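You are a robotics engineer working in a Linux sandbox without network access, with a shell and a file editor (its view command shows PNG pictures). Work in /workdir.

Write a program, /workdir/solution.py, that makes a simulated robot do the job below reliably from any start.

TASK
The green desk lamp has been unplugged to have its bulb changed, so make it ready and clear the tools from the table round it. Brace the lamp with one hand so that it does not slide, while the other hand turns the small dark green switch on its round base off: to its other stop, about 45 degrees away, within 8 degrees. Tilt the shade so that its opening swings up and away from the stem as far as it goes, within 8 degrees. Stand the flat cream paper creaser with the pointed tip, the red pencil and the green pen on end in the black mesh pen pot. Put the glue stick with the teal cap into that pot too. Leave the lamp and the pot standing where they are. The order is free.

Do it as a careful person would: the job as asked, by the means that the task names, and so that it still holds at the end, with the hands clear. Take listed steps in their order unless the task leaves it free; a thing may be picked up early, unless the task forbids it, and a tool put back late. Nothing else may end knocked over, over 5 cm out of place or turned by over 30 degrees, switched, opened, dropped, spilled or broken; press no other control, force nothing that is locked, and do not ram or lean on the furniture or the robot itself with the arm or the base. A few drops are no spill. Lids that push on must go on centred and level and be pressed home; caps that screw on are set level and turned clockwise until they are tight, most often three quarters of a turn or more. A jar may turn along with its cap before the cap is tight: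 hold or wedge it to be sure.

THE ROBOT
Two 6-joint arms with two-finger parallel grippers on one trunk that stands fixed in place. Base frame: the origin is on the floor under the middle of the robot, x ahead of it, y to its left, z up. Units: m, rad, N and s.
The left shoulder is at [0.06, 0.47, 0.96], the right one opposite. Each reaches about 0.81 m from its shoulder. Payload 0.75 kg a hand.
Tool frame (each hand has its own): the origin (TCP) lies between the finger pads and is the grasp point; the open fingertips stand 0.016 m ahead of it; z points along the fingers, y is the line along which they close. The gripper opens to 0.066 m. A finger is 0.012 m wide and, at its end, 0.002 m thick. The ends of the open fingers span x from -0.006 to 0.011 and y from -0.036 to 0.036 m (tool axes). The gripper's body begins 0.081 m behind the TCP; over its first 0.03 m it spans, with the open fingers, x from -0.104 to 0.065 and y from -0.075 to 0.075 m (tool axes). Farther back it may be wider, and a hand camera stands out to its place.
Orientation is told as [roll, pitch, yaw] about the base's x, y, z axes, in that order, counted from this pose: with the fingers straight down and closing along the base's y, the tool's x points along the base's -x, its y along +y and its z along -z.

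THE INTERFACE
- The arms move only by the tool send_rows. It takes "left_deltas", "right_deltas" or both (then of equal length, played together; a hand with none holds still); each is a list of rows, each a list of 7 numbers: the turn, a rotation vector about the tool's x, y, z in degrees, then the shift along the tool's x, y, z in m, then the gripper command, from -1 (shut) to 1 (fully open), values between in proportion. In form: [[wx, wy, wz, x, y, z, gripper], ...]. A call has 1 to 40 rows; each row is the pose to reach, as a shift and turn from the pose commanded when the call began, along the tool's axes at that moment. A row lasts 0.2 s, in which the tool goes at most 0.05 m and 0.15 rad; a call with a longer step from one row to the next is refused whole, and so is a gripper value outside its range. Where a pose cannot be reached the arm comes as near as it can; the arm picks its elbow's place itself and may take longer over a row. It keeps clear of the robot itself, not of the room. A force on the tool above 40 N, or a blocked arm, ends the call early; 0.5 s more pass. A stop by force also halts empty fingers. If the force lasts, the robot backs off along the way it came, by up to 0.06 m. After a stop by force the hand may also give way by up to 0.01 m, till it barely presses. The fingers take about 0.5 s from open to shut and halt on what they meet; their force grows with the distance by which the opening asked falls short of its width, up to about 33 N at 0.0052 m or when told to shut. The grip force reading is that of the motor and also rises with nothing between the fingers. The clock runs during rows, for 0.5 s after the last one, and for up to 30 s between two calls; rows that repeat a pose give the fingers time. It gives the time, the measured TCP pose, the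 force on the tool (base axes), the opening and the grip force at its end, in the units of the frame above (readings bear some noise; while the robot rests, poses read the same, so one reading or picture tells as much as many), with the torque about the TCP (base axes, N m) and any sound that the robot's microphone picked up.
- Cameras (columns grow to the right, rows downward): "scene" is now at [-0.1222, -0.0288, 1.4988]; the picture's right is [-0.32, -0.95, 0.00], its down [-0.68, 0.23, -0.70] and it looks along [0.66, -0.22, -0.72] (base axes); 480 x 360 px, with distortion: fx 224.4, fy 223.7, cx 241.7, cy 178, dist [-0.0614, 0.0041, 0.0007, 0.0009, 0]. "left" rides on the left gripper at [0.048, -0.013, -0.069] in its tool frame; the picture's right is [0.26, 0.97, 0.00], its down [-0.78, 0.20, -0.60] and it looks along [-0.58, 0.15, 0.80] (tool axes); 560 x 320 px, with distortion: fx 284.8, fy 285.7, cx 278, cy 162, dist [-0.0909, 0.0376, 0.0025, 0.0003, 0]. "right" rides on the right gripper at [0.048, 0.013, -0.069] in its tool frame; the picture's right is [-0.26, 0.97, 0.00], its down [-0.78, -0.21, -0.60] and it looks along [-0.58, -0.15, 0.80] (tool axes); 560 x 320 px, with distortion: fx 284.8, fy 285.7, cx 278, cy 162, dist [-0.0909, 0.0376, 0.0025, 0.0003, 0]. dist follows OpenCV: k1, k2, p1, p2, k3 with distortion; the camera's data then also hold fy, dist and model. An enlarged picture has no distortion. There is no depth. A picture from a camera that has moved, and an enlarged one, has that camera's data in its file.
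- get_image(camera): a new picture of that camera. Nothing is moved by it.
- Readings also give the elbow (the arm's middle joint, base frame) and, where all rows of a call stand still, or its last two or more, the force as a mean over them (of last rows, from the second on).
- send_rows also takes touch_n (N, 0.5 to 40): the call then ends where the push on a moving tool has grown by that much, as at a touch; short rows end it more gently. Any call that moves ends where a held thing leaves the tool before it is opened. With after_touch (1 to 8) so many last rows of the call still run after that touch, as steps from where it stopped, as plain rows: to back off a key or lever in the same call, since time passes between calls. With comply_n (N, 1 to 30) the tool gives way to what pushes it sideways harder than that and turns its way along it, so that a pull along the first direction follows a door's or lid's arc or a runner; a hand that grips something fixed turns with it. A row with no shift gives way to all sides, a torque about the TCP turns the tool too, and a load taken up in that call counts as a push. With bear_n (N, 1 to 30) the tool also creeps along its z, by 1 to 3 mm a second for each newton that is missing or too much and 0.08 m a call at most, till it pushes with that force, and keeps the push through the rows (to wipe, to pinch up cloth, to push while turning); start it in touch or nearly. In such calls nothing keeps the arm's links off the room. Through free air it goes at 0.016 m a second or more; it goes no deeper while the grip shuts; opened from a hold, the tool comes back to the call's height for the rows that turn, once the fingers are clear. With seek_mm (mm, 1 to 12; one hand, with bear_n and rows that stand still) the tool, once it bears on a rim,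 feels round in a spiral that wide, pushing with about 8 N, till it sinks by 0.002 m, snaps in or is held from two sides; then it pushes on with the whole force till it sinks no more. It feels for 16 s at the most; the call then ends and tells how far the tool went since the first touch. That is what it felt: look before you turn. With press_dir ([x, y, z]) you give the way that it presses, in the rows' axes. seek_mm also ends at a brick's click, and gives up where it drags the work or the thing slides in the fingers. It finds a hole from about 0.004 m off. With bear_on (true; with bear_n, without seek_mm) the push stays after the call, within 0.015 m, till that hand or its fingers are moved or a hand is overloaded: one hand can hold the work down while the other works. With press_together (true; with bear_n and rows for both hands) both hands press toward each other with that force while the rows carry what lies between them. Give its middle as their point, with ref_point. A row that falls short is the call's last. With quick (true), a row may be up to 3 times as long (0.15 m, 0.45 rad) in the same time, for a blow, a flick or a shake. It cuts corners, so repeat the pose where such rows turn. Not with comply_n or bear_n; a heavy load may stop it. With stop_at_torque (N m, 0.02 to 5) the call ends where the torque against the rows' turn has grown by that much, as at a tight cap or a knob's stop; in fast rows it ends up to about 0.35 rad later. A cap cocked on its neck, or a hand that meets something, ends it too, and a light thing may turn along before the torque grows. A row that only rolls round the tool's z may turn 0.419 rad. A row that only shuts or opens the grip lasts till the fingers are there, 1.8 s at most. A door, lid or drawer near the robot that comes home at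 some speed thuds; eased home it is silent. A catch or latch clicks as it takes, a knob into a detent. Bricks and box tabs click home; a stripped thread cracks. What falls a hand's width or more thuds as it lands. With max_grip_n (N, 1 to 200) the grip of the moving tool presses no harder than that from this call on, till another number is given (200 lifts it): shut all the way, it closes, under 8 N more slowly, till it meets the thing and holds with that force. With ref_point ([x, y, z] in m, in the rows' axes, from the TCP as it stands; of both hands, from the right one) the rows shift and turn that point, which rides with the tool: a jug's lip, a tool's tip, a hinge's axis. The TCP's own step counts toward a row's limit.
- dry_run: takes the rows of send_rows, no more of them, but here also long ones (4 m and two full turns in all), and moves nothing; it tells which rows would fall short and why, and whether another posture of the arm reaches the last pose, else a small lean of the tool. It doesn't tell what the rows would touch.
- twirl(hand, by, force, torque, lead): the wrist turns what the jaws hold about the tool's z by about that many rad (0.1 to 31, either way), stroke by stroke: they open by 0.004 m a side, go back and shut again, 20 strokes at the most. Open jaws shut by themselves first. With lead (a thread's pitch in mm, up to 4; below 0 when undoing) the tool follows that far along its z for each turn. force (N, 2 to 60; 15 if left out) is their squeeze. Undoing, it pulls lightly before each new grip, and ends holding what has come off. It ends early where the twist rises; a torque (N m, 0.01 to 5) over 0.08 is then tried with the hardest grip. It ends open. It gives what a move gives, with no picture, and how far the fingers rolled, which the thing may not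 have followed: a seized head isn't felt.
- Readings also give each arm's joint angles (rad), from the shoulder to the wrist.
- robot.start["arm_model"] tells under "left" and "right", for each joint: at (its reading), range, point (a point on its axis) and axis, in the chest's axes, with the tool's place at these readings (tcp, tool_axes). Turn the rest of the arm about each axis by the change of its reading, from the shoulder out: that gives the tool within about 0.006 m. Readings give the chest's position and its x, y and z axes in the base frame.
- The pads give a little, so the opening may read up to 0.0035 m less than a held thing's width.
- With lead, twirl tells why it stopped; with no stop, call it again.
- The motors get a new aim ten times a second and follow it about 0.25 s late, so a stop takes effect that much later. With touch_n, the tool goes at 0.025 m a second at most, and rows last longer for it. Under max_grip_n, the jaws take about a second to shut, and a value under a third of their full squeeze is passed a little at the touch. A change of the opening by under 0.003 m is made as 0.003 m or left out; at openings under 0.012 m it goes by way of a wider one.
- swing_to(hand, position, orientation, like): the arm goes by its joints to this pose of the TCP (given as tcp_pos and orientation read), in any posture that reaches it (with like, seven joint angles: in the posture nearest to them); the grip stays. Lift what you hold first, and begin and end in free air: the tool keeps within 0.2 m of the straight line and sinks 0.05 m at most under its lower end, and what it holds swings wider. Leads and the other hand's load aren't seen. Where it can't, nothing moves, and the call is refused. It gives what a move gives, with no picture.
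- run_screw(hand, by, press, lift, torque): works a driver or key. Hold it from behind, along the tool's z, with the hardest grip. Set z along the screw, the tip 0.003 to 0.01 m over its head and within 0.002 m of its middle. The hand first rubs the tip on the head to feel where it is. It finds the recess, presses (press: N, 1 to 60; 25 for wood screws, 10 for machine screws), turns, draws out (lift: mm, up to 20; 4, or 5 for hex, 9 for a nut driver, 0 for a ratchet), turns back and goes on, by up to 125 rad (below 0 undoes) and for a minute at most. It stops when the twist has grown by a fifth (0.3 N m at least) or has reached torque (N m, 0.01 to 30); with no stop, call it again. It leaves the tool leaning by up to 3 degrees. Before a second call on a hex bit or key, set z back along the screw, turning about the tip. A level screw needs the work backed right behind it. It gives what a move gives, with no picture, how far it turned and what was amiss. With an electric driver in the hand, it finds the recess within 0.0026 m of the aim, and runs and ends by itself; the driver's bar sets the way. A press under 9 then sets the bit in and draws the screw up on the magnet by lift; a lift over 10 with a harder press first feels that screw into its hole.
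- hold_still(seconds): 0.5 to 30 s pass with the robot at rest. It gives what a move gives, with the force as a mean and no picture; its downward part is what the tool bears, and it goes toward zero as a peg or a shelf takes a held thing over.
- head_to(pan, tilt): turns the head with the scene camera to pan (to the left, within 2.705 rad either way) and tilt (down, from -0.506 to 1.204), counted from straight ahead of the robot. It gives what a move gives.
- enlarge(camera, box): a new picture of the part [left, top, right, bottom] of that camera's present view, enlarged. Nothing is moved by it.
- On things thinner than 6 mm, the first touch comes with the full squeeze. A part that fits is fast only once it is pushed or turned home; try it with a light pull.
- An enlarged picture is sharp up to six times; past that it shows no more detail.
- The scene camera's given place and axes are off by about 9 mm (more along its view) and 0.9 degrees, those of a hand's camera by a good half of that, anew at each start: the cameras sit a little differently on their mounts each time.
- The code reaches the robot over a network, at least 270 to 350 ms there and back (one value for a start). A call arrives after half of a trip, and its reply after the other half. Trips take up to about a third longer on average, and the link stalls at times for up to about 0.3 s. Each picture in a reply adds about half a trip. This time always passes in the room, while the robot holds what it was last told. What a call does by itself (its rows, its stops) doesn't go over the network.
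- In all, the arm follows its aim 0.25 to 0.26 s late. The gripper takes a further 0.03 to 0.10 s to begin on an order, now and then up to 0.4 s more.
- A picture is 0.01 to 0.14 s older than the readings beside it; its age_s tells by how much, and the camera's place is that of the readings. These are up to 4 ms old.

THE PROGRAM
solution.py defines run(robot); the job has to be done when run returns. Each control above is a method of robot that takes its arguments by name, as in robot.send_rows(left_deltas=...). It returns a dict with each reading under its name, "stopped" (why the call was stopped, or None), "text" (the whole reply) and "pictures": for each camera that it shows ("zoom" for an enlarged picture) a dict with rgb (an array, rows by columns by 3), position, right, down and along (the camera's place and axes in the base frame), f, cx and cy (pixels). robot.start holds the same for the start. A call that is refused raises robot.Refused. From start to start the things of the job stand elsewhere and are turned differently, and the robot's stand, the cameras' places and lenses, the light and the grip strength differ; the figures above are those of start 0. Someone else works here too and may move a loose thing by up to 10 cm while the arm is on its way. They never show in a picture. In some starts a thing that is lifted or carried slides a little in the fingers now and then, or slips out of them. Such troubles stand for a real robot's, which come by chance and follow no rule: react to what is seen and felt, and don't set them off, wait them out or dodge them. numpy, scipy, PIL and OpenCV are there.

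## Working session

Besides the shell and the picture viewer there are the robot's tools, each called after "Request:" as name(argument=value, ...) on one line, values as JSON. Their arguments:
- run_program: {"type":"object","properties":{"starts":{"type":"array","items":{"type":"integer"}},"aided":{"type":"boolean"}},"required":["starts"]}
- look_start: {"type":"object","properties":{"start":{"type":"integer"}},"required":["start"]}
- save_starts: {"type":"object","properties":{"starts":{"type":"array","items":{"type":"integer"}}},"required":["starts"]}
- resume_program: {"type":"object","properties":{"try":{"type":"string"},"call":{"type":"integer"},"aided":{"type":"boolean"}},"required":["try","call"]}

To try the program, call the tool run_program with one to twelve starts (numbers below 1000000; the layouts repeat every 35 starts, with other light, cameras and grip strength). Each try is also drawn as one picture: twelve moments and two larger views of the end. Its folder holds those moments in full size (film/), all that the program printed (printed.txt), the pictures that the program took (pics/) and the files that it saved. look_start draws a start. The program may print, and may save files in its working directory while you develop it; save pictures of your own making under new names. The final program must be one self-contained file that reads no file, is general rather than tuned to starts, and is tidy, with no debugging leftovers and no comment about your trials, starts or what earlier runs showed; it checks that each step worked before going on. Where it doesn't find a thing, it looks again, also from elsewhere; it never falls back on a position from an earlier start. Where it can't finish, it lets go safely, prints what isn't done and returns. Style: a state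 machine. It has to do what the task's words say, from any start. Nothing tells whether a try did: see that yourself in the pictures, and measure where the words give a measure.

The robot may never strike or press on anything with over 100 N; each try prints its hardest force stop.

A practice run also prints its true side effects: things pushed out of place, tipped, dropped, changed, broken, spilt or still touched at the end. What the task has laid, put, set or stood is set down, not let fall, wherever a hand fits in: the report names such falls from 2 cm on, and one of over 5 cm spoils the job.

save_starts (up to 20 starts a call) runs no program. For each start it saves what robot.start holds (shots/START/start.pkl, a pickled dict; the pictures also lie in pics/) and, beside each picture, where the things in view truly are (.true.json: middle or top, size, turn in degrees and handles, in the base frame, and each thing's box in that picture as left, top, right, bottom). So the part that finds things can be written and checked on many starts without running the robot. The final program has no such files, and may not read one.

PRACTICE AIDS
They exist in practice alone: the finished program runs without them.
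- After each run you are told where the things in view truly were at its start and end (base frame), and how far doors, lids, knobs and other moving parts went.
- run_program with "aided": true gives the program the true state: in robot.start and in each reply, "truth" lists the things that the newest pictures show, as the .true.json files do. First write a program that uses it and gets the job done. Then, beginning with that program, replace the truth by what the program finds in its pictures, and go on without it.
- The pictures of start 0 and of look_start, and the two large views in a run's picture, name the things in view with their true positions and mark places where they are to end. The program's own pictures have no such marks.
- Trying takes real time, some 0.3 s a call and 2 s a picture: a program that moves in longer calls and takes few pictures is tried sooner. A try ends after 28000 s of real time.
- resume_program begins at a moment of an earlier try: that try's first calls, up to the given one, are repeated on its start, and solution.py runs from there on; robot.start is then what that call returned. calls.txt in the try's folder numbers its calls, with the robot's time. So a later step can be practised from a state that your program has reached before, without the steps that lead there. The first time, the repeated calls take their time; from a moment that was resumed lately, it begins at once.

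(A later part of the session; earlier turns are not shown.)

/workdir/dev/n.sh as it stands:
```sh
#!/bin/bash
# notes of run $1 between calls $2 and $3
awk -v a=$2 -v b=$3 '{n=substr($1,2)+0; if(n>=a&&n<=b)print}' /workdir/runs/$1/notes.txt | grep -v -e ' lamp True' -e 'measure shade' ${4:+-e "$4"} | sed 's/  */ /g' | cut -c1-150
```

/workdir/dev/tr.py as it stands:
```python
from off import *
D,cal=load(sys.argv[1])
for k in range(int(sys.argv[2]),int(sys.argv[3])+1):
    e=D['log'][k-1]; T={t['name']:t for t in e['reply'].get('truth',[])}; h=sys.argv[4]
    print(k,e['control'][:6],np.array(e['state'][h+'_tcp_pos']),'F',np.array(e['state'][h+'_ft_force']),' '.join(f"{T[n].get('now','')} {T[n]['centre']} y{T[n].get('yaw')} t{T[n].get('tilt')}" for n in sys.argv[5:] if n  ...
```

```bash
cd /workdir && cat src/70_job.py
```

```text
# ---------------------------------------------------------------- the job

class Job:
    """The state machine. Each state is a method that returns the next state, or None at the end."""

    ATTEMPTS = 7
    CLOSE_ENOUGH = {"switch": np.radians(6), "shade": np.radians(5.5)}

    def __init__(self, robot):
        self.rig = Rig(robot)
        self.desk = Desk(self.rig)
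        self.lamp, self.pot, self.arms = self.desk.lamp, self.desk.pot, self.desk.arms
        self.tools = {tool.name: tool for tool in self.desk.tools}
        # The glue stick goes first: it stands near the lamp and is easily knocked over.
        self.attempts = dict.fromkeys(["glue stick", "switch", "shade", "pen", "paper creaser", "pencil"], 0)
        self.task, self.plan, self.grasp = None, None, None
        self.failed, self.setbacks = None, 0

    def run(self):
        state = self.calibrate
        while state:
            try:
                state = state()
            except Trouble as trouble:
                print(f"Setback in {state.__name__}: {trouble}.")
                self.failed, self.setbacks = state, self.setbacks + 1
                state = self.recover if self.setbacks < 6 else self.give_up if self.setbacks == 6 else self.report

    @property
    def tool(self):
        return self.tools.get(self.task)

    def done(self, task):
        if task in self.tools:
            return self.tools[task].place == "pot"
        return self.lamp.angles[task] < self.CLOSE_ENOUGH[task]

    # Moves and looks that several states use

    def go(self, arm, q):
        """Move through free air."""
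        arm.follow(self.desk.space(arm).route(arm.joints(), q), 0.25)

    def carry(self, q):
        arm, grip = self.grasp.arm, self.grasp.grip
        space = self.desk.space(arm, None, self.tool, grip)
        arm.follow(space.route(arm.joints(), q, partial(self.desk.drop_risk, arm, grip)), 0.18)

    def withdraw(self, arm):
        """Let go, and take the hand away from what it worked on and out of the scene camera's view."""
        if arm.holds():
            arm.set_opening(arm.opening() + GOING)
        arm.back_off()
        if travel(arm.joints(), HOME) > 0.05:
            self.go(arm, HOME)
        if not arm.anchored:
            arm.anchor()

    def look(self, arm, target, distance, direction):
        self.go(arm, self.desk.plan_look(arm, np.array(target), distance, direction).q[0])
        if arm.opening() < MAX_OPENING - 0.01:
            arm.set_opening(MAX_OPENING)
        if not self.rig.calibration.matches[arm.side]:
            self.rig.calibration.fit_fingertips(arm.side, self.rig.picture(arm.name))
        return self.rig.hand_look(arm)

    def look_round(self, find):
        """Look with the hands' cameras from one place after another, till find(views) succeeds."""
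        places, distance = ((0.4, 0.35, 0.2), (0.4, 0.08, 0.0), (0.62, 0.15, 0.3)), 0.36 if self.lamp.found else 0.58
        for arm in self.arms:
            found = any(find([self.look(arm, (x, y * arm.side, TABLE), distance, (ahead, -0.4 * arm.side, -1))])
                        for x, y, ahead in places)
            self.withdraw(arm)
            if found:
                return True
        return False

    def pot_close_up(self):
        return self.rig.close_up([ring(self.pot.centre, 0.14), ring(self.pot.centre + 0.2 * UP, 0.08)])

    def part_close_up(self, part):
        if part == "switch":
            return self.rig.close_up(ring(self.lamp.frame()[0] + 0.02 * UP, 0.11))
        return self.rig.close_up(ring(self.lamp.part_frame("shade")[0] - 0.05 * UP, 0.15))

    def locate(self, tool, table_views, pot_views=()):
        """Decide from the pictures whether a tool is on the table or in the pot. Tells whether it was seen."""
        outside = tool.sight_on_table(table_views)
        plain = min(outside.clarity, outside.seen) > 0.5 and length((outside.centre - self.pot.centre)[:2]) > Pot.RADIUS
        # Glare can wash a tool's colour out, so a faint trace will do where it lay before.
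        if not plain and tool.place == "table" and evidence(table_views, tool.outline, tool.centre, tool.axes)[0] > 0.2:
            return True
        inside = None if plain and tool.place == "table" else tool.sight_in_pot(pot_views or table_views, self.pot)
        if plain and (inside is None or outside.clarity > inside.clarity + 0.2):
            tool.put("table", outside.centre, outside.axes)
        elif pot_views and inside.clarity > (0.2 if tool.place == "pot" else 0.3):
            tool.put("pot", inside.centre, inside.axes)
        else:
            tool.place = None
        return tool.place is not None

    def survey(self, hand_views=(), pot_view=None):
        """Find the lamp, the pot and the tools again, those in the pot only if there is a view into it."""
        table = self.desk.table = TableMap(self.rig.tiles([0.17, 0.72], [-0.5, 0.0, 0.5]))
        views, stood = [table, *hand_views], self.pot.centre
        if not (self.desk.clutter and self.lamp.track(views + [self.part_close_up("shade")])):
            views.append(self.rig.calibration.scene_view(self.rig.overview))
            if not self.lamp.find(views) and not self.look_round(lambda more: self.lamp.find(more + views)):
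                raise Trouble("the lamp is not to be seen")
        if not self.pot.find([table]):
            self.pot.found = False
            if not self.pot.find([table]) and not self.look_round(self.pot.find):
                raise Trouble("the pot is not to be seen")
        self.lamp.measure("shade", [self.part_close_up("shade")])
        pot_views = [self.pot_close_up(), pot_view] if pot_view else []
        for tool in self.desk.tools:
            if tool.place == "pot" and not pot_view:
                tool.centre = tool.centre + self.pot.centre - stood
            elif not self.locate(tool, [table] + pot_views[1:] * (tool.place != "table"), pot_views) and hand_views:
                self.locate(tool, hand_views)

    def survey_with_pot(self):
        arm = min(self.arms, key=lambda arm: length(shoulder(arm.side) - self.pot.centre))
        self.withdraw(self.desk.other(arm))
        view = self.look(arm, self.pot.centre + 0.08 * UP, 0.27, (0, -0.35 * arm.side, -1))
        self.withdraw(arm)
        self.survey(pot_view=view)

    def sight_lamp(self, arm, low):
        """Look at the lamp from close by, at its base if low. Gives by how much it seems shifted to that hand."""
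        before = self.lamp.place.copy()
        hand, scene = self.rig.hand_look(arm), self.part_close_up("switch")
        if not self.lamp.track([scene]) or length((self.lamp.place - before)[:2]) > 0.012:
            raise Trouble("the lamp has been moved")
        if low:
            self.lamp.track([scene, hand])
        return self.lamp.offset(hand, 0.002 if low else 0.005)

    def sight_grip(self, more_points=np.zeros((0, 3))):
        """See how the tool lies in the fingers now. Gives the scene camera's view."""
        arm, tool = self.grasp.arm, self.tool
        if not arm.holds():
            raise Trouble(f"the {tool.name} is no longer in the fingers")
        hand = self.rig.hand_look(arm).unmasked()
        tcp, axes = arm.pose()
        scene = self.rig.close_up(np.r_[ring(tcp + axes @ self.grasp.grip[0], 0.13), more_points])
        found = tool.sight_in_grip(scene, hand, tcp, axes, self.grasp.grip)
        slid = length(tool.balls(found.centre, found.axes) - tool.balls(*self.held_pose())).max()
        if found.clarity > 0.25 and slid > 0.006:
            self.grasp.grip = relative(tcp, axes, found.centre, found.axes)
        return scene

    def held_pose(self):
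        tcp, axes = self.grasp.arm.pose()
        return tcp + axes @ self.grasp.grip[0], axes @ self.grasp.grip[1]

    def sight_grip_and_pot(self):
        scene = self.sight_grip(ring(self.pot.centre, 0.14))
        if not self.pot.find([scene]) and not self.pot.hidden(scene):
            raise Trouble("the pot is not to be seen")

    # States: getting ready and choosing

    def calibrate(self):
        """Map the table, then look at it with each hand's camera from three places."""
        calibration = self.rig.calibration
        for arm in self.arms:
            arm.follow([arm.joints(), HOME], free=False)
            arm.anchor()
        self.rig.map_table()
        self.survey()
        looks, base = [], self.lamp.frame()[0]
        for arm in self.arms:
            for target, direction in (((0.36, 0.32 * arm.side, TABLE), (0.15, 0, -1)),
                                      (base + (0, 0.07 * arm.side, 0), (-0.1, -0.8 * arm.side, -1)),
                                      (base + (-0.07, 0.05 * arm.side, 0), (0.7, -0.2 * arm.side, -1))):
                view = self.look(arm, target, 0.3, direction)
                looks.append((view, arm.side, arm.read_joints(), calibration.play[arm.side]))
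            self.withdraw(arm)
        if not all(calibration.matches.values()):
            raise Trouble("a hand's pictures don't match the table")
        views = [View(view.picture, *calibration.hand_pose(side, q, play=play), view.clear)
                 for view, side, q, play in looks]
        for tool in self.desk.tools:
            tool.place = None
        self.survey(views)
        self.desk.note_surroundings(views)
        return self.choose

    def review(self):
        for arm in self.arms:
            self.withdraw(arm)
        self.survey()
        return self.choose

    def choose(self):
        """Take the next task in order; one that keeps failing lets the others go first."""
        left = [task for task, count in self.attempts.items() if count < self.ATTEMPTS and not self.done(task)]
        if not left:
            return self.report
        self.task, self.setbacks = min(left, key=lambda task: self.attempts[task] // 3), 0
        self.attempts[self.task] += 1
        if self.tool is None:
            return self.brace
        return self.reach if self.tool.place else self.search

    def search(self):
        tool = self.tool
        self.survey_with_pot()
        if not tool.place and not self.look_round(partial(self.locate, tool)):
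            self.attempts[self.task] += 2
            raise Trouble(f"the {tool.name} is not to be seen")
        return self.reach if tool.place == "table" else self.choose

    # States: the lamp

    def brace(self):
        self.plan = self.desk.plan_braced_push(self.task)
        brace, planned = self.plan.brace, self.lamp.frame()[0]
        arm = brace.arm
        arm.set_opening(0.045)
        self.go(arm, brace.q[0])
        shift = self.sight_lamp(arm, low=True) + self.lamp.frame()[0] - planned
        arm.way_out = [-HOVER * brace.axes[:, 2]]
        arm.line(brace.tcps[-1] + shift, brace.axes, settle=True)
        arm.set_opening(0.0)
        if not 0.005 < arm.opening() < 0.018:
            raise Trouble("the fingers missed the stem")
        return self.push

    def push(self):
        push, arm = self.plan.push, self.plan.push.arm
        arm.set_opening(0.0)
        self.go(arm, push.q[0])
        shift = self.sight_lamp(arm, low=self.task == "switch")
        tcps = self.desk.push_path(self.task, push.axes[None], push.offsets[None], push.overlaps[None], 5)[0][0] + shift
        q = solve_line(arm.side, tcps, push.axes)[0]
        arm.way_out = [-HOVER * push.axes[:, 2]]
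        arm.line(tcps[1], push.axes, settle=True)
        arm.way_out.insert(0, 2.5 * PUSHES[self.task][1] * unit(tcps[2] - tcps[-1]))
        arm.press_along(np.r_[q[3:], q[-1:]])
        arm.back_off()
        return self.check_part

    def check_part(self):
        """Measure the part's angle; if it doesn't show, look at it along its hinge."""
        arm, part = self.plan.push.arm, self.task
        hand = self.rig.hand_look(arm)
        self.withdraw(arm)
        if not self.lamp.measure(part, [hand, self.part_close_up(part)]):
            self.withdraw(self.desk.other(arm))
            pivot, hinge = self.lamp.part_frame(part)[0], self.lamp.hinge(part)
            hand = self.look(arm, pivot, 0.22, np.sign(hinge @ (pivot - shoulder(arm.side))) * hinge - 0.7 * UP)
            self.withdraw(arm)
            self.lamp.measure(part, [hand, self.part_close_up(part)])
        return self.review

    # States: the tools

    def reach(self):
        tool = self.tool
        self.grasp = self.desk.plan_grasp(tool)
        arm = self.grasp.arm
        arm.set_opening(self.grasp.opening)
        self.go(arm, self.grasp.q[0])
        hand = self.rig.hand_look(arm)
        found = tool.sight_nearby([hand, hand, self.rig.close_up(ring(tool.centre, 0.13))])
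        if found.clarity < 0.45:
            tool.place = None
            raise Trouble(f"the {tool.name} is not where it was")
        as_planned = length(found.centre - tool.centre) < 0.015
        tool.put("table", found.centre, found.axes)
        if as_planned:
            return self.take
        self.withdraw(arm)
        return self.choose

    def take(self):
        tool, arm = self.tool, self.grasp.arm
        tcp, axes = hand_for(self.grasp.grip, tool.centre, tool.axes)
        arm.way_out = [-HOVER * axes[:, 2]]
        arm.line(tcp - 0.008 * axes[:, 2] + 0.002 * UP, axes, settle=True)
        arm.line(tcp - 0.002 * UP * (tool.thickness < 0.012), axes, 0.03, free=False)
        if arm.force()[2] > 10:
            arm.line(arm.pose()[0], free=False)
        arm.set_opening(0.0)
        if not tool.thickness - 0.005 < arm.opening() < tool.width + 0.004 or not arm.holds():
            raise Trouble(f"the fingers missed the {tool.name}")
        tool.place, arm.way_out = "hand", self.desk.plan_lift(arm, tool, self.grasp.grip)
        arm.back_off()
        self.sight_grip()
        return self.put_down if self.grasp.takers else self.aim

    def aim(self):
        """Bring the tool over the pot, and keep correcting till both are seen where the plan has them."""
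        tool, arm, near = self.tool, self.grasp.arm, None
        for _ in range(5):
            self.plan = best_of(self.desk.gentlest_insert(arm, tool, self.grasp.grip, finely=True, near=near),
                                f"there is no way into the pot with the {tool.name}")
            pot, grip, near = self.pot.centre, self.grasp.grip, self.plan.q[0]
            self.carry(near)
            self.sight_grip_and_pot()
            slid = length(tool.balls(*grip) - tool.balls(*self.grasp.grip)).max()
            if length(self.pot.centre - pot) < 0.008 and slid < 0.008:
                foot = self.plan.axes.T @ (self.plan.feet - self.plan.tcps[3])
                moved = self.grasp.grip[0] + self.grasp.grip[1] @ grip[1].T @ (foot - grip[0]) - foot
                self.plan.tcps = self.plan.tcps + self.pot.centre - pot - self.plan.axes @ moved
                return self.insert
        raise Trouble(f"the {tool.name} doesn't stay over the pot")

    def insert(self):
        tool, arm, plan = self.tool, self.grasp.arm, self.plan
        arm.line(plan.tcps[0] - 0.01 * plan.upward, plan.axes, settle=True)
        arm.way_out = [plan.tcps[0] - plan.tcps[3]]
        arm.line(plan.tcps[3], plan.axes, 0.06, free=False)
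        self.sight_grip_and_pot()
        tool.put("hand", *self.held_pose())
        foot = min(tool.ends(), key=lambda end: end[2])
        if length((foot - self.pot.centre)[:2]) > Pot.RADIUS - 0.002 or foot[2] > plan.feet[2] + 0.018:
            raise Trouble(f"the {tool.name} did not go down into the pot")
        return self.release

    def release(self):
        tool, arm, plan = self.tool, self.grasp.arm, self.plan
        tool.place = "pot"
        arm.way_out = [plan.tcps[5] - plan.tcps[4], 0.04 * UP]
        arm.set_opening(tool.width + GOING)
        arm.back_off()
        return self.check_pot

    def check_pot(self):
        self.survey_with_pot()
        return self.choose

    def put_down(self):
        tool, arm, takers = self.tool, self.grasp.arm, self.grasp.takers
        self.grasp.takers = ()
        plan = best_of(self.desk.plan_put_down(arm, tool, self.grasp.grip, takers),
                       f"there is no room to lay the {tool.name} down")
        self.carry(plan.q[-1])
        self.sight_grip()
        tcp, axes = hand_for(self.grasp.grip, plan.centre, plan.tool_axes)
        arm.line(tcp + 0.015 * UP, axes, settle=True)
        arm.way_out = [0.06 * UP]
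        arm.line(tcp, axes, 0.03, free=False)
        tool.put("table", plan.centre, plan.tool_axes)
        arm.way_out = [-HOVER * axes[:, 2]]
        arm.set_opening(tool.width + GOING)
        return self.review

    # States: setbacks and the end

    def recover(self):
        """Set down what is held, come clear of everything and look afresh."""
        self.rig.call("hold_still", seconds=1.0)
        if self.tool and self.tool.place == "hand":
            if self.grasp.arm.holds():
                self.grasp.arm.back_off()
                lay_down = self.grasp.takers or self.failed == self.put_down or self.setbacks > 2
                return self.put_down if lay_down else self.aim
            self.tool.place = None
        return self.review if self.desk.clutter else self.calibrate

    def give_up(self):
        for arm in self.arms:
            if self.tool and self.tool.place == "hand" and arm is self.grasp.arm:
                tcp, axes = arm.pose()
                lowest = (tcp + self.tool.balls(*self.grasp.grip)[:, :3] @ axes.T)[:, 2].min()
                arm.line(tcp - (lowest - TABLE - self.tool.thickness / 2) * UP, speed=0.04, free=False)
                self.tool.place, arm.way_out = None, [0.08 * UP]
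            self.withdraw(arm)
        return self.report

    def report(self):
        undone = [f"the {task} is not {'in the pot' if task in self.tools else 'at its stop'}"
                  for task in self.attempts if not self.done(task)]
        print("Not done: " + "; ".join(undone) + "." if undone else "The job is done.")


def run(robot):
    Job(robot).run()
```

```bash
cd /workdir/dev && python3 tr.py 019_start105 75 116 left 'lamp shade' 'green desk lamp' 2>&1 | cut -c1-220; ./n.sh 019_start105 75 119 | cut -c1-200 | head -120
```

```text
75 send_r [0.434 0.214 1.   ] F [ 1.3 -0.7 -1.7] 4.6 [0.49, -0.04, 1.06] yNone tNone  [0.525, -0.023, 0.939] y-96.0 t0
76 get_im [0.434 0.214 1.   ] F [ 1.3 -0.7 -1.7] 4.6 [0.49, -0.04, 1.06] yNone tNone  [0.525, -0.023, 0.939] y-96.0 t0
77 send_r [0.307 0.473 1.158] F [ 4.2 -1.   1.9] 4.6 [0.49, -0.04, 1.06] yNone tNone  [0.525, -0.023, 0.939] y-96.0 t0
78 enlarg [0.307 0.473 1.158] F [ 4.2 -1.   1.9] 4.6 [0.49, -0.04, 1.06] yNone tNone  [0.525, -0.023, 0.939] y-96.0 t0
79 enlarg [0.307 0.473 1.158] F [ 4.2 -1.   1.9] 4.6 [0.49, -0.04, 1.06] yNone tNone  [0.525, -0.023, 0.939] y-96.0 t0
80 enlarg [0.307 0.473 1.158] F [ 4.2 -1.   1.9] 4.6 [0.49, -0.04, 1.06] yNone tNone  [0.525, -0.023, 0.939] y-96.0 t0
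81 enlarg [0.307 0.473 1.158] F [ 4.2 -1.   1.9] 4.6 [0.49, -0.04, 1.06] yNone tNone  [0.525, -0.023, 0.939] y-96.0 t0
82 enlarg [0.307 0.473 1.158] F [ 4.2 -1.   1.9] 4.6 [0.49, -0.04, 1.06] yNone tNone  [0.525, -0.023, 0.939] y-96.0 t0
83 send_r [0.306 0.473 1.159] F [-0.2 -0.1 -2.9] 4.6 [0.49, -0.04, 1.06] yNone tNone  [0.525, -0.023, 0.939] y-96.0 t0
84 send_r [0.306 0.473 1.159] F [ 0.2  0.3 -2. ] 4.6 [0.49, -0.04, 1.06] yNone tNone  [0.525, -0.023, 0.939] y-96.0 t0
85 get_im [0.306 0.473 1.159] F [ 0.2  0.3 -2. ] 4.6 [0.49, -0.04, 1.06] yNone tNone  [0.525, -0.023, 0.939] y-96.0 t0
86 enlarg [0.306 0.473 1.159] F [ 0.2  0.3 -2. ] 4.6 [0.49, -0.04, 1.06] yNone tNone  [0.525, -0.023, 0.939] y-96.0 t0
87 send_r [0.306 0.473 1.16 ] F [-0.6 -0.5 -0.4] 4.6 [0.49, -0.04, 1.06] yNone tNone  [0.525, -0.023, 0.939] y-96.0 t0
88 send_r [0.306 0.473 1.16 ] F [-0.2 -0.6 -0.9] 4.6 [0.491, -0.04, 1.06] yNone tNone  [0.525, -0.023, 0.939] y-96.0 t0
89 send_r [0.306 0.473 1.16 ] F [2.1 0.2 2.2] 4.6 [0.491, -0.04, 1.06] yNone tNone  [0.525, -0.023, 0.939] y-96.0 t0
90 send_r [0.512 0.044 0.879] F [ 10.2 -10.4   2. ] 4.7 [0.491, -0.04, 1.06] yNone tNone  [0.525, -0.023, 0.939] y-96.0 t0
91 get_im [0.512 0.044 0.879] F [ 10.2 -10.4   2. ] 4.7 [0.491, -0.04, 1.06] yNone tNone  [0.525, -0.023, 0.939] y-96.0 t0
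92 enlarg [0.512 0.044 0.879] F [ 10.2 -10.4   2. ] 4.7 [0.491, -0.04, 1.06] yNone tNone  [0.525, -0.023, 0.939] y-96.0 t0
93 send_r [0.519 0.035 0.826] F [ 12.4 -12.    1. ] 4.7 [0.491, -0.04, 1.06] yNone tNone  [0.525, -0.023, 0.939] y-96.0 t0
94 send_r [0.505 0.044 0.822] F [ 6.6 -6.8 -2.4] 4.8 [0.491, -0.04, 1.06] yNone tNone  [0.525, -0.023, 0.939] y-96.0 t0
95 send_r [0.502 0.049 0.819] F [ 16.4 -15.3  -1.9] 4.8 [0.491, -0.04, 1.06] yNone tNone  [0.525, -0.023, 0.939] y-96.0 t0
96 send_r [0.498 0.054 0.817] F [-0.8 -0.4 -4. ] 4.8 [0.491, -0.04, 1.06] yNone tNone  [0.525, -0.023, 0.939] y-96.0 t0
97 send_r [0.495 0.055 0.811] F [  9.1 -10.3  -3. ] 4.9 [0.491, -0.04, 1.06] yNone tNone  [0.525, -0.023, 0.939] y-96.0 t0
98 send_r [0.492 0.057 0.81 ] F [-8.1  6.8 -3.2] 4.9 [0.491, -0.04, 1.06] yNone tNone  [0.525, -0.023, 0.939] y-96.0 t0
99 send_r [0.498 0.052 0.814] F [ 8.4 -9.1  0.7] 4.9 [0.491, -0.04, 1.06] yNone tNone  [0.525, -0.023, 0.939] y-96.0 t0
100 send_r [0.488 0.062 0.865] F [ 4.2 -5.2 -3.3] 4.9 [0.491, -0.039, 1.06] yNone tNone  [0.525, -0.023, 0.939] y-96.0 t0
101 get_im [0.488 0.062 0.865] F [ 4.2 -5.2 -3.3] 4.9 [0.491, -0.039, 1.06] yNone tNone  [0.525, -0.023, 0.939] y-96.0 t0
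102 send_r [0.307 0.473 1.158] F [ 9.5 -0.7  9.9] 5.0 [0.491, -0.039, 1.06] yNone tNone  [0.525, -0.023, 0.939] y-96.0 t0
103 enlarg [0.307 0.473 1.158] F [ 9.5 -0.7  9.9] 5.0 [0.491, -0.039, 1.06] yNone tNone  [0.525, -0.023, 0.939] y-96.0 t0
104 send_r [0.306 0.473 1.157] F [3.5 0.7 2.3] 5.0 [0.491, -0.039, 1.06] yNone tNone  [0.525, -0.023, 0.939] y-96.0 t0
105 send_r [0.306 0.473 1.157] F [ 4.  -0.4  2.2] 5.0 [0.491, -0.039, 1.06] yNone tNone  [0.525, -0.023, 0.939] y-96.0 t0
106 send_r [0.306 0.473 1.158] F [3.7 0.5 1.3] 5.0 [0.491, -0.039, 1.06] yNone tNone  [0.525, -0.023, 0.939] y-96.0 t0
107 enlarg [0.306 0.473 1.158] F [3.7 0.5 1.3] 5.0 [0.491, -0.039, 1.06] yNone tNone  [0.525, -0.023, 0.939] y-96.0 t0
108 enlarg [0.306 0.473 1.158] F [3.7 0.5 1.3] 5.0 [0.491, -0.039, 1.06] yNone tNone  [0.525, -0.023, 0.939] y-96.0 t0
109 enlarg [0.306 0.473 1.158] F [3.7 0.5 1.3] 5.0 [0.491, -0.039, 1.06] yNone tNone  [0.525, -0.023, 0.939] y-96.0 t0
110 enlarg [0.306 0.473 1.158] F [3.7 0.5 1.3] 5.0 [0.491, -0.039, 1.06] yNone tNone  [0.525, -0.023, 0.939] y-96.0 t0
111 send_r [0.306 0.473 1.158] F [3.7 0.6 3.9] 5.0 [0.491, -0.039, 1.06] yNone tNone  [0.525, -0.023, 0.939] y-96.0 t0
112 send_r [0.506 0.025 0.952] F [-3.5  1.4  0.2] 5.0 [0.491, -0.039, 1.06] yNone tNone  [0.525, -0.023, 0.939] y-96.0 t0
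113 get_im [0.506 0.025 0.952] F [-3.5  1.4  0.2] 5.0 [0.491, -0.039, 1.06] yNone tNone  [0.525, -0.023, 0.939] y-96.0 t0
114 enlarg [0.506 0.025 0.952] F [-3.5  1.4  0.2] 5.0 [0.491, -0.039, 1.06] yNone tNone  [0.525, -0.023, 0.939] y-96.0 t0
115 send_r [ 0.524 -0.029  0.949] F [-6.4  5.6  1.4] 5.0 [0.491, -0.039, 1.06] yNone tNone  [0.525, -0.023, 0.939] y-96.0 t0
116 send_r [ 0.524 -0.03   0.952] F [-10.1   6.6   0.7] 5.0 [0.491, -0.039, 1.06] yNone tNone  [0.525, -0.023, 0.939] y-96.0 t0
#75 l open 0.07 0.07
#76 look 1 True [2,3,-3]
#77 l [300,470,1157] miss [-1,0,-1] F5 n2
#80 pot True [433,140,750] [0.268 1. ] T[440,140,799] y108 t0
#82 table glue stick c0.67 s2.00 [441,124,798] [0. 0. 1.] T[448,124,802] y-118 t0
#82 inpot glue stick c0.67 s2.00 [441,125,802] [ 0. -0.02 1. ] T[448,124,802] y-118 t0
#82 table pen c0.87 s1.00 [349,-71,755] [-1. 0.08 0. ] T[353,-69,755] y175 t0
#82 table paper creaser c0.98 s1.00 [517,-170,752] [-0.96 0.28 0. ] T[522,-172,752] y163 t0
#82 table pencil c0.97 s1.00 [314,110,754] [-0.39 0.92 0. ] T[321,111,754] y112 t0
#82 == choose glue stick t231 cpu53 mb349
#82 == brace switch t231 cpu53 mb349
#82 push l az-45 t15 0.51 [0. 0.] brace r az72 t70 2.29 [519,-23,834]
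#83 r open 0.04 0.04
#84 r [504,-71,854] miss [1,1,1] F3 n2
#85 look -1 False [0,0,0]
#86 offset [2,4,0]
#87 r [520,-20,834] miss [0,-1,0] F9 n9
#88 r open 0.00 0.01
#88 == push switch t255 cpu55 mb349
#89 l open 0.00 0.00
#90 l [508,51,875] miss [1,-1,0] F15 n3
#91 look 1 True [1,0,2]
#92 offset [-1,0,2]
#93 l [517,42,824] miss [0,1,0] F17 n9
#94 l [503,51,820] miss [-1,0,-1] F10 n2
#95 l [499,55,817] miss [-2,-2,-2] F23 n2
#96 l [495,62,814] miss [-1,0,-1] F4 n2
#97 l [493,62,808] miss [0,-1,-1] F14 n2
#98 l [491,64,807] miss [-1,0,-2] F11 n2
#99 l [496,58,812] miss [0,0,0] F12 n9
#100 l [484,69,862] miss [-1,0,-3] F7 n9
#100 == check_part switch t291 cpu56 mb349
#101 look 1 True [0,-1,0]
#102 l [301,470,1158] miss [1,0,0] F14 n2
#103 measure switch True 1.14 -0.00
#103 == review switch t298 cpu57 mb349
#104 r open 0.02 0.02
#105 r [503,-70,848] miss [-1,-1,-5] F5 n9
#106 r [301,-470,1157] miss [1,0,-1] F3 n2
#109 pot True [434,141,750] [0.27 1. ] T[440,140,799] y108 t0
#110 table pen c0.88 s1.00 [350,-70,755] [-1. 0.08 0. ] T[353,-69,755] y175 t0
#110 table paper creaser c0.98 s1.00 [518,-170,752] [-0.96 0.28 0. ] T[522,-172,752] y163 t0
#110 table pencil c0.97 s1.00 [315,111,754] [-0.39 0.92 0. ] T[321,111,754] y112 t0
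#110 == choose switch t313 cpu59 mb349
#110 == brace shade t313 cpu59 mb349
#110 push r az105 t105 0.94 [0.015 0. ] brace l az-72 t90 4.39 [530,-23,959]
#111 l open 0.04 0.05
#112 l [513,31,959] miss [0,1,0] F4 n3
#113 look 1 False [0,0,0]
#114 offset [1,-2,-2]
#115 l [530,-24,955] miss [-1,0,-2] F9 n9
#116 l [530,-25,957] miss [-1,-1,0] F12 n2
#117 l [530,-25,959] miss [-1,-1,2] F6 n2
#118 l [533,-24,960] miss [1,0,3] F4 n2
#119 l open 0.00 0.01
#119 == push shade t346 cpu64 mb349
```

```bash
cd /workdir && cat src/30_things.py
```

```text
# ---------------------------------------------------------------- outlines

def outline_rows(points, colour, depth, tangent=0.0, outward=0.0, radius=0.0):
    """Places where a colour should end: beside a tangent by a radius, or in an outward direction.

    Sizes are given in mm; depth is how far the colour reaches inward from there.
    """
    rows = np.zeros((len(points), 12))
    rows[:, :3], rows[:, 3:6], rows[:, 6:9] = np.array(points) / 1000, tangent, outward
    rows[:, 9], rows[:, 10], rows[:, 11] = np.divide(radius, 1000), np.divide(depth, 1000), colour
    return rows


def flanks(start, end, radii, colour, count):
    """Both sides of a cone."""
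    share = (np.arange(count) + 0.5) / count
    points = start + share[:, None] * np.subtract(end, start)
    radius = np.interp(share, [0, 1], np.broadcast_to(radii, 2))
    return np.concatenate([outline_rows(points, colour, radius, way * np.subtract(end, start), radius=radius)
                           for way in (1, -1)])


def circle(height, radius, colour, depth, count, way=1):
    """A circle round the z axis with the colour inside it (way 1) or outside it (way -1)."""
    spokes = ring(0, 1, count)
    return outline_rows(radius * spokes + height * UP, colour, depth, outward=way * spokes)


def band(start, end, radius, colour, count):
    """A coloured stretch of a rod that lies along x."""
    ends = outline_rows([(start, 0, 0), (end, 0, 0)], colour, 8, outward=[(-1, 0, 0), (1, 0, 0)])
    return np.r_[flanks((start, 0, 0), (end, 0, 0), radius, colour, count), ends]


def contrast(view, outline, origins, axes, reach):
    """For each pose and each row of the outline, how much the colour drops there; NaN if unseen."""
    points, tangent, outward = (outline[:, k:k + 3] @ np.swapaxes(axes, -1, -2) for k in (0, 3, 6))
    points = points + origins[:, None]
    rays = unit(points - view.position)
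    across = unit(np.cross(tangent, rays) + outward - rays * (outward * rays).sum(-1, keepdims=True) + 1e-9)
    radius, depth, colour = outline[:, 9:10], outline[:, 10:11], outline[:, 11]
    return (view.colour_at(points + across * (radius - np.minimum(reach, depth)), colour)
            - view.colour_at(points + across * (radius + reach), colour))


def likeness(views, outline, origins, axes, reach):
    """How well an outline at each of these poses fits the pictures, summed over them."""
    axes = np.broadcast_to(axes, (len(origins), 3, 3))
    batches = [(origins[k:k + 2000], axes[k:k + 2000]) for k in range(0, len(origins), 2000)]
    return sum(np.concatenate([np.nansum(contrast(view, outline, *batch, reach), 1) for batch in batches])
               for view in views) / len(outline)


def evidence(views, outline, origin, axes):
    """The mean contrast over what is seen of an outline, and how many whole outlines that amounts to."""
    drops = np.array([contrast(view, outline, origin[None], axes[None], 0.0025) for view in views])
    seen = np.isfinite(drops).sum()
    return np.nansum(drops) / max(seen, 1), seen / len(outline)


def climb(score, guess, spread, reaches=(0.004, 0.003, 0.002, 0.002, 0.0015, 0.0015, 0.0012, 0.0012)):
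    """The parameters near a guess at which score(parameters, reach) is highest."""
    rng = np.random.default_rng(0)
    guess, shape = np.array(guess, float), np.diag(np.square(spread))
    for reach in reaches:
        trials = rng.multivariate_normal(guess, shape, 60 * len(guess))
        trials[0] = guess
        best = trials[np.argsort(-score(trials, reach))[:6 * len(guess)]]
        step = best.mean(0) - guess
        guess, shape = guess + step, 0.1 * shape + np.atleast_2d(np.cov(best.T)) + 0.5 * np.outer(step, step)
    return guess


def best_apart(trials, scores, spacing, count):
    """The best few trials that differ from each other by more than the spacing."""
    trials, chosen = trials[np.argsort(-scores)[:500]], []
    while len(trials) and len(chosen) < count:
        chosen.append(trials[0])
        trials = trials[np.any(np.abs(trials - trials[0]) > spacing, 1)]
    return chosen


def search(score, trials, spread, count=4):
    """The best parameters: the most promising trials are each refined."""
    starts = best_apart(trials, score(trials, 0.004), 3 * np.array(spread), count)
    peaks = np.array([climb(score, start, spread) for start in starts])
    return peaks[score(peaks, 0.002).argmax()]


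def sight(views, outline, poses, trials, spread, cost=lambda trials: 0, count=4):
    """The pose of a family that fits the pictures best, with the evidence for it."""
    def score(values, reach):
        return likeness(views, outline, *poses(values), reach) - cost(values)

    if len(trials) > 3000:
        trials = trials[np.argsort(cost(trials) - likeness(views, outline[::3], *poses(trials), 0.004))[:3000]]
    return sighting(views, outline, poses, search(score, trials, spread, count))


def sighting(views, outline, poses, values):
    centre, axes = (part[0] for part in poses(values[None]))
    clarity, seen = evidence(views, outline, centre, axes)
    return SimpleNamespace(values=values, centre=centre, axes=axes, clarity=clarity, seen=seen)


def scatter(spreads, count):
    """Trials strewn round zero, with zero itself first."""
    return np.random.default_rng(0).normal(size=(count, len(spreads))) * spreads * (np.arange(count) > 0)[:, None]


def spots(view, colour, z, step=4):
    """Where the patches of a colour in a picture would be, if they were at this height."""
    rows, columns = np.nonzero(blur(np.nan_to_num(view.colours[colour]), 1.5)[::step, ::step] > 0.35)
    return view.on_level(step * np.c_[columns, rows], z) if len(rows) else np.zeros((0, 3))


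def on_table(xy, height=0.0):
    return np.c_[xy[:, :2], np.full(len(xy), TABLE + height)]


# ---------------------------------------------------------------- the things

class Lamp:
    """The desk lamp. Its own x points the way the shade swings; angles count from the stops to reach."""

    STEM = np.array([(0, 0, 55), (-3.5, 0.3, 133), (-13.4, 1.7, 203), (-22.9, 5, 263), (-25.1, 4.2, 303),
                     (-17.1, 2.7, 348)])
    SHADE = np.array([(0, 19.8), (40.2, 23.8), (58.5, 40.8), (72.2, 44), (113.2, 53.9)])
    LEVER = np.array([(0, 2.8), (39, 3.7)])
    # For each moving part: its pivot, its axis, and its own axes (z along the part) when at the stop.
    HINGES = {"shade": (np.array([0, 0, 0.375]), np.array([0, 1.0, 0]),
                        about_y(-0.611) @ about_z(0.497) @ about_y(np.pi - 0.602)),
              "switch": (np.array([0.013, -0.0663, 0.024]), heading(-2.182), about_z(-0.611) @ about_y(1.083))}
    BASE = np.r_[circle(1, 85.5, LAMP_GREEN, 20, 40), circle(13.5, 85.5, LAMP_GREEN, 20, 40)]
    STALK = np.concatenate([flanks(a, b, 6, LAMP_GREEN, 4) for a, b in zip(STEM, STEM[1:])])
    OUTLINES = {"shade": np.concatenate([circle(t, r, LAMP_GREEN, 15, n) for (t, r), n in zip(SHADE[::2], (12, 24, 48))]
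                                        + [flanks(t * UP, u * UP, (r, s), LAMP_GREEN, 6)
                                           for (t, r), (u, s) in (SHADE[:2], SHADE[3:])]),
                "switch": np.r_[flanks(2 * UP, 36 * UP, (2.6, 3.5), DARK_GREEN, 10),
                                outline_rows([39 * UP], DARK_GREEN, 6, outward=UP)]}

    def __init__(self):
        self.place, self.found = np.zeros(5), False
        self.angles = {"shade": np.radians(36), "switch": np.radians(45)}

    def frame(self, place=None):
        """A place holds x, y, yaw and a tilt about x and y: the stiff cord may prop up one side of the base."""
        place = self.place if place is None else place
        tilt = place[..., 3:5] @ np.eye(3)[:2]
        origin = place[..., :3] * [1, 1, 0] + np.multiply.outer(TABLE + 0.0855 * length(tilt), UP)
        return origin, turn(tilt) @ about_z(place[..., 2])

    def part_frame(self, part, angle=None, place=None):
        origin, axes = self.frame(place)
        pivot, axis, at_stop = self.HINGES[part]
        angle = self.angles[part] if angle is None else angle
        return origin + axes @ pivot, axes @ turn(np.multiply.outer(angle, axis)) @ at_stop

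    def hinge(self, part):
        return self.frame()[1] @ self.HINGES[part][1]

    def part_cones(self, part, angle=None):
        origin, axes = self.part_frame(part, angle)
        profile = (self.SHADE if part == "shade" else self.LEVER) / 1000
        return [(origin + t * axes[:, 2], origin + u * axes[:, 2], r, s)
                for (t, r), (u, s) in zip(profile, profile[1:])]

    def base_cones(self):
        origin, axes = self.frame()
        layers = (0, 0.0135, 0.0855, 0.0855), (0.0135, 0.025, 0.0855, 0.062), (0.025, 0.058, 0.027, 0.012)
        return [(origin + low * axes[:, 2], origin + high * axes[:, 2], r, s) for low, high, r, s in layers]

    def stem_cones(self):
        origin, axes = self.frame()
        points = origin + self.STEM @ axes.T / 1000
        return [(a, b, 0.006, 0.006) for a, b in zip(points, points[1:])]

    def cones(self):
        return self.base_cones() + self.stem_cones() + self.part_cones("shade") + self.part_cones("switch")

    def score(self, views, trials, reach):
        """Trials hold a place and the angle of the shade."""
        place = trials[:, :5]
        return (likeness(views, self.BASE, *self.frame(place), reach)
                + likeness(views, self.STALK, *self.frame(place), reach)
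                + likeness(views, self.OUTLINES["shade"], *self.part_frame("shade", trials[:, 5], place), 1.5 * reach)
                + likeness(views, self.OUTLINES["switch"], *self.part_frame("switch", None, place), reach)
                - 2 * length(place[:, 3:]))

    def find(self, views):
        """Look for its base wherever the first view shows its colour. Tells whether it was found."""
        centres = spots(views[0], LAMP_GREEN, TABLE + 0.02, 6)
        if len(centres) == 0:
            return False
        centre = search(lambda xy, reach: likeness(views[:1], self.BASE, on_table(xy), np.eye(3), 2 * reach),
                        centres[:, :2], [0.004] * 2, 1)
        if evidence(views[:1], self.BASE, at_height(centre, TABLE), np.eye(3))[0] < 0.3:
            return False
        tilts = np.r_[np.zeros((1, 2)), ring(0, 0.022, 6)[:, :2], ring(0, 0.05, 12)[:, :2]]
        yaw, tilt = combinations(np.arange(-np.pi, np.pi, 0.05), np.arange(len(tilts)))
        trials = np.c_[np.tile(centre, (len(yaw), 1)), yaw, tilts[tilt], np.full(len(yaw), self.angles["shade"])]
        best = search(partial(self.score, views), trials, [0.003, 0.003, 0.07, 0.015, 0.015, 0.04], 6)
        self.place, self.found = best[:5], True
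        return True

    def track(self, views):
        """Refine where the lamp stands. Tells whether the first view shows it still about there."""
        start, spread = np.r_[self.place, self.angles["shade"]], np.array([0.003, 0.003, 0.03, 0.005, 0.005, 0.05])

        def score(trials, reach):
            return self.score(views, trials, reach) - 0.01 * length((trials - start) / spread) ** 2

        self.place = climb(score, start, spread)[:5]
        clarity, seen = evidence(views[:1], self.BASE, *self.frame())
        return clarity > 0.3 or seen < 0.2

    def offset(self, view, spread):
        """By how much the lamp seems shifted to a hand's camera."""
        parts = [(np.r_[self.BASE, self.STALK], *self.frame())]
        parts += [(self.OUTLINES[part], *self.part_frame(part)) for part in self.angles]

        def score(shifts, reach):
            return (sum(likeness([view], outline, origin + shifts, axes, reach * spread / 0.003)
                        for outline, origin, axes in parts)
                    - 0.003 * (length(shifts) / spread) ** 2)

        return climb(score, np.zeros(3), [spread] * 3)

    def measure(self, part, views):
        """Measure a part's angle, allowing for a small error in its pivot. Tells whether the pictures show it."""
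        spread = {"shade": 0.005, "switch": 0.0025}[part]

        def poses(trials):
            pivot, axes = self.part_frame(part, trials[:, 0])
            return pivot + trials[:, 1:], axes

        trials = np.array(combinations(np.radians(np.arange(-9.0, 60, 3)), *[np.array([-spread, 0, spread])] * 3)).T
        best = sight(views, self.OUTLINES[part], poses, trials, [0.04] + [spread / 2] * 3,
                     lambda trials: 0.005 * (length(trials[:, 1:]) / spread) ** 2 + ramp(trials[:, 0], -0.14, -0.7))
        if best.clarity * best.seen < 0.3:
            return False
        self.angles[part] = best.values[0]
        return True


class Pot:
    RADIUS, HEIGHT, FLOOR = 0.04, 0.098, 0.004
    OUTLINE = np.r_[circle(2, 39, GREY, 8, 36), circle(96, 40, GREY, 1.5, 24), circle(96, 36.5, GREY, 1.5, 24, -1),
                    flanks(0 * UP, 96 * UP, 39, GREY, 8)]

    def __init__(self):
        self.centre, self.found = np.zeros(3), False

    def cones(self):
        return [(self.centre, self.centre + self.HEIGHT * UP, self.RADIUS, self.RADIUS)]

    def hidden(self, view):
        return evidence([view], self.OUTLINE, self.centre, np.eye(3))[1] < 0.6

    def wall_distance(self, points):
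        offset = points - self.centre
        return np.hypot(length(offset[..., :2]) - self.RADIUS + 0.002,
                        np.maximum(offset[..., 2] - self.HEIGHT + 0.002, 0)) - 0.002

    @staticmethod
    def roundness(views, xy):
        """How well edges follow the foot and the rim of a pot at each of these places."""
        batches = [on_table(xy[k:k + 2000])[:, None] for k in range(0, len(xy), 2000)]
        loops = [ring(z * UP, 0.0385, 36) for z in (0.002, 0.096)]
        return sum(np.concatenate([np.nansum(view.edges_along(centres + loop), 1) for centres in batches])
                   for view in views for loop in loops) / 72

    def find(self, views):
        """Look for the pot near where it was, or else all over the table. Tells whether it was found."""
        around, extent = (self.centre[:2], [0.13, 0.13]) if self.found else (np.array([0.48, 0.0]), [0.3, 0.5])
        trials = around + np.array(combinations(*[np.arange(-half, half, 0.004) for half in extent])).T
        best = sight(views, self.OUTLINE, lambda xy: (on_table(xy), about_z(0 * xy[:, 0])), trials, [0.002] * 2,
                     lambda xy: 0.15 * self.found * ramp(length(xy - around), 0.005, 0.03) - self.roundness(views, xy))
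        stayed = self.found and length(best.centre - self.centre) < 0.02
        needed = 0.45 if stayed else 0.62
        if best.seen < 0.5 or best.clarity + self.roundness(views, best.values[None])[0] / best.seen < needed:
            return False
        if best.seen > 0.7 or not stayed:
            self.centre = best.centre
        self.found = True
        return True


class Tool:
    """A thing for the pot: a rod along its own x, with its width along y.

    Its place is "table", "hand", "pot", or None while that is not known.
    """

    def __init__(self, name, size, holds, colour, colour_at, outline, stands=False):
        """Sizes in mm. It can be gripped at the holds along it; its main colour is centred on colour_at."""
        self.name, self.outline, self.stands = name, outline, stands
        self.colour, self.colour_at = colour, colour_at / 1000
        (self.length, self.width, self.thickness), self.holds = np.array(size) / 1000, np.array(holds) / 1000
        self.place, self.centre, self.axes = None, np.zeros(3), np.eye(3)
        # A view of the table in which the tool's own place is hidden, so that all its likenesses are other things.
        self.background = None

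    def put(self, place, centre, axes):
        self.place, self.centre, self.axes = place, centre, axes

    def ends(self):
        return self.centre + np.outer([-0.5, 0.5], self.length * self.axes[:, 0])

    def upright(self):
        return self.axes[2, 0] > 0.7

    def cones(self):
        return [(*self.ends(), self.width / 2, self.width / 2)]

    def balls(self, centre, axes):
        radius = max(self.thickness / 2, 0.0035)
        reaches = np.array([self.length, self.width]) / 2 - radius
        rows = [np.linspace(-reach, reach, int(1.8 + 2 * reach / (0.008 + radius))) for reach in reaches]
        places = np.array(combinations(*rows)).T
        return np.c_[centre + places @ axes[:, :2].T, np.full(len(places), radius)]

    def resting(self, trials, upright):
        """Poses on the table for rows of x, y and yaw."""
        if upright:
            return on_table(trials, self.length / 2), about_z(trials[:, 2]) @ about_y(-np.pi / 2)
        return on_table(trials, self.thickness / 2), about_z(trials[:, 2])

    def sight_on_table(self, views):
        """The likeliest pose on the table, wherever the views show its colour and the background doesn't."""
        found, background = [SimpleNamespace(clarity=0, seen=0)], self.background
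        for upright in (False, True)[:1 + self.stands]:
            height = self.length / 2 + self.colour_at if upright else self.thickness / 2
            marks = np.concatenate([spots(view, self.colour, TABLE + height) for view in views])
            marks = marks[np.all((marks[:, :2] > TableMap.LOW) & (marks[:, :2] < TableMap.HIGH), 1)]
            if background and len(marks):
                marks = marks[~(background.colour_at(marks[:, None], self.colour)[:, 0] > 0.25)]
            if len(marks):
                yaws = [0.0] if upright else np.arange(0, 2 * np.pi, 0.09)
                index, yaw = combinations(np.arange(0, len(marks), 1 + len(marks) // 1500), yaws)
                trials = np.c_[(marks[index] - (not upright) * self.colour_at * heading(yaw))[:, :2], yaw]
                best = sight(views, self.outline, partial(self.resting, upright=upright), trials,
                             [0.003, 0.003, 0.04], count=6)
                if background:
                    best.clarity -= max(0, np.prod(evidence([background], self.outline, best.centre, best.axes)))
                best.clarity *= 1.15 if upright else 1
                found.append(best)
        return max(found, key=lambda one: one.clarity * one.seen)

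    def sight_nearby(self, views):
        """The likeliest pose on the table close to the present one."""
        upright, spreads = self.upright(), np.array([0.006, 0.006, 0.05])
        start = np.r_[self.centre[:2], bearing(self.axes[:, 1]) - np.pi / 2]
        return sight(views, self.outline, lambda steps: self.resting(start + steps * [1, 1, not upright], upright),
                     scatter(spreads, 1500), spreads / 3, lambda steps: 0.005 * length(steps / spreads) ** 2)

    def sight_in_grip(self, scene, hand, tcp, axes, grip):
        """The likeliest pose in the fingers, where it may have slid or swivelled from its last pose in the grip.

        A pose scores by the length of edge that it explains. Trials hold three shifts and two turns
        in the grip, and by how much the whole hand seems shifted to the scene camera.
        """
        spreads = np.array([0.01, 0.002, 0.004, 0.2, 0.02, 0.003, 0.003, 0.003])
        frame = np.array([grip[1][:, 0], [0, 1, 0], np.cross(grip[1][:, 0], [0, 1, 0])])
        lengthwise = np.abs(self.outline[:, 6]) < 0.5

        def poses(steps):
            swivel = turn(steps[:, 3:5] @ frame[1:])
            centres = PADS + np.einsum("nij,nj->ni", swivel, grip[0] - PADS + steps[:, :3] @ frame)
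            return tcp + centres @ axes.T, axes @ swivel @ grip[1]

        def explained(view, centres, tool_axes, reach, usual_distance, least):
            rays = centres[:, None] + self.outline[:, :3] @ np.swapaxes(tool_axes, 1, 2) - view.position
            slant = np.where(lengthwise, length(np.cross(unit(rays), tool_axes[:, None, :, 0])), 1)
            weight = slant * usual_distance / np.maximum(length(rays), 0.05)
            drops = contrast(view, self.outline, centres, tool_axes, reach)
            return np.nansum((drops - least) * weight, 1) / len(self.outline)

        def score(steps, reach):
            centres, tool_axes = poses(steps)
            cost = np.log1p((steps[:, :4] / spreads[:4] * [3, 1, 1, 3]) ** 2).sum(1)
            cost += length(steps[:, 4:] / spreads[4:]) ** 2 / 2
            return (explained(scene, centres + steps[:, 5:], tool_axes, reach, length(tcp - scene.position), 0.05)
                    + explained(hand, centres, tool_axes, 0.6 * reach, 0.07, 0.3) - 0.015 * cost)

        trials = np.r_[scatter(spreads / 3, 1000), scatter(spreads * [1.5, 0.5, 1, 1.5, 0.5, 0.5, 0.5, 0.5], 5000)]
        fine = np.array([0.002, 0.001, 0.0015, 0.03, 0.01, 0.002, 0.002, 0.002])
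        still, moved = climb(score, 0 * fine, fine / [2, 1, 1, 3, 1, 1, 1, 1]), search(score, trials, fine)
        gain = np.diff(score(np.array([still, moved]), 0.002))[0]
        return sighting([scene, hand], self.outline, poses, moved if gain > (0.07 if self.stands else 0.045) else still)

    def sight_in_pot(self, views, pot):
        """The likeliest pose in the pot, either end up: by where its foot is and where it passes the rim's level."""
        room, rng = Pot.RADIUS - 0.002 - self.thickness / 2, np.random.default_rng(0)

        def poses(trials, way):
            along = unit(np.c_[trials[:, 2:4] - trials[:, :2], np.full(len(trials), Pot.HEIGHT - Pot.FLOOR)])
            across = unit(np.cross(along, heading(trials[:, 4])))
            foot = pot.centre + np.c_[trials[:, :2], np.full(len(trials), Pot.FLOOR)]
            return foot + along * self.length / 2, np.stack([way * along, across, way * np.cross(along, across)], -1)

        def cost(trials):
            return 20 * np.maximum(length(trials[:, :4].reshape(-1, 2, 2)) - room, 0).sum(1)

        places = room * rng.uniform(size=(6000, 2, 1)) ** 0.3 * heading(rng.uniform(0, 2 * np.pi, (6000, 2)))[..., :2]
        trials = np.c_[places.reshape(-1, 4), rng.uniform(0, np.pi, len(places))]
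        found = [sight(views, self.outline, partial(poses, way=way), trials, [0.004, 0.004, 0.002, 0.002, 0.4], cost, 3)
                 for way in (1, -1)]
        return max(found, key=lambda one: one.clarity * one.seen)


def the_tools():
    """The four things for the pot, with their outlines."""
    cap_spokes = ring(0, 1, 12)[:, [2, 0, 1]]
    glue = np.r_[flanks((-46, 0, 0), (6, 0, 0), 12, WHITE, 6), flanks((10, 0, 0), (46, 0, 0), 12.3, TEAL, 7),
                 outline_rows(12 * cap_spokes + (45, 0, 0), TEAL, 10, outward=cap_spokes)]
    pen = np.r_[band(-62, 20, 5, PEN_GREEN, 10), band(20, 55, 4.8, BLACK, 4)]
    blade = np.array([(x, y * np.interp(x, [52, 85], [11, 1]), 0) for x in np.arange(-80, 81, 10) for y in (-1, 1)])
    creaser = np.r_[outline_rows(blade, WHITE, np.abs(blade[:, 1]), outward=np.sign(blade) * [0, 1, 0]),
                    outline_rows([(-85, y, 0) for y in (-6, -2, 2, 6)], WHITE, 10, outward=(-1, 0, 0))]
    pencil = np.r_[band(-63, 71, 3.7, RED, 14), band(-76, -64, 3.7, WHITE, 1)]
    return [Tool("glue stick", (97, 25, 25), (-41, -35, 35, 41), TEAL, 29, glue, stands=True),
            Tool("pen", (142, 10.4, 10), (-48, -38, 36, 46), PEN_GREEN, -21, pen),
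            Tool("paper creaser", (170, 22, 5), (-60, -45, 42), WHITE, -15, creaser),
            Tool("pencil", (172, 7.6, 7.4), (-56, -42, 42, 58), RED, 4, pencil)]


def grown(cones, margin):
    return [(a - margin * unit(b - a), b + margin * unit(b - a), r + margin, s + margin) for a, b, r, s in cones]


def cone_corners(start, end, start_radius, end_radius):
    """Points whose hull is a cone."""
    along = unit(end - start)
    across = unit(np.cross(along, [0.3, 0.9, 0.01]))
    spokes = turn(np.outer(np.linspace(0, 2 * np.pi, 16, endpoint=False), along)) @ across
    return np.r_[start + start_radius * spokes, end + end_radius * spokes]


class Clutter:
    """The room taken by the pale things on the table (cord, plug, bottles), carved out of several pictures."""

    CELL, HEIGHT, LOOP_HEIGHT, LOOP_REACH, SPECK = 0.005, 0.17, 0.11, 0.21, 15

    def __init__(self, views, known_cones, lamp):
        self.low = np.r_[TableMap.LOW, TABLE + self.CELL]
        axes = [np.arange(low, high, self.CELL)
                for low, high in zip(self.low, np.r_[TableMap.HIGH, TABLE + self.HEIGHT])]
        points = np.stack(np.meshgrid(*axes, indexing="ij"), -1)
        votes = np.array([self.vote(view, points.reshape(len(points), -1, 3), known_cones, 0.08 if k else 0.3)
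                          for k, view in enumerate(views)])
        votes = votes.reshape(-1, *points.shape[:-1])
        possible, count = (votes >= 0).all(0), votes.sum(0)
        standing = np.logical_and.accumulate(possible & (count >= 2), 2)
        loop = (length((points - lamp)[..., :2]) < self.LOOP_REACH) & (points[..., 2] < TABLE + self.LOOP_HEIGHT)
        taken = standing | binary_propagation(standing & loop, np.ones((3, 3, 3)),
                                              possible & loop & (count + votes[0] >= 3))
        pieces = label(taken, np.ones((3, 3, 3)))[0]
        self.taken = taken & (np.bincount(pieces.ravel()) > self.SPECK)[pieces]
        self.distances = distance_transform_edt(~self.taken) * self.CELL

    @staticmethod
    def vote(view, points, known_cones, least):
        """1 where a picture shows something pale, -1 where it shows something else, 0 where it can't tell."""
        bare = View(view.picture, view.position, view.axes, view.clear.copy())
        bare.hide([cone_corners(*cone) for cone in grown(known_cones, 0.002)])
        pale = (np.nan_to_num(np.maximum(view.colours[WHITE], view.colours[TEAL])) > least).astype(np.uint8)
        pale = cv2.morphologyEx(pale, cv2.MORPH_OPEN, np.ones((3, 3), np.uint8))
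        unsure = cv2.dilate(pale | (1 - bare.clear), np.ones((7, 7), np.uint8))
        marks = cv2.dilate(pale, np.ones((3, 3), np.uint8)) + unsure
        marks, seen = bare.resample(points, marks)
        return (marks.astype(np.int8) - 1) * (seen & ((points - view.position) @ view.axes[:, 2] > 0.05))

    def distance(self, points):
        index = (points - self.low) / self.CELL
        inside = np.clip(np.round(index), 0, np.array(self.distances.shape) - 1).astype(int)
        return np.hypot(self.distances[inside[..., 0], inside[..., 1], inside[..., 2]],
                        length(index - inside) * self.CELL)
```

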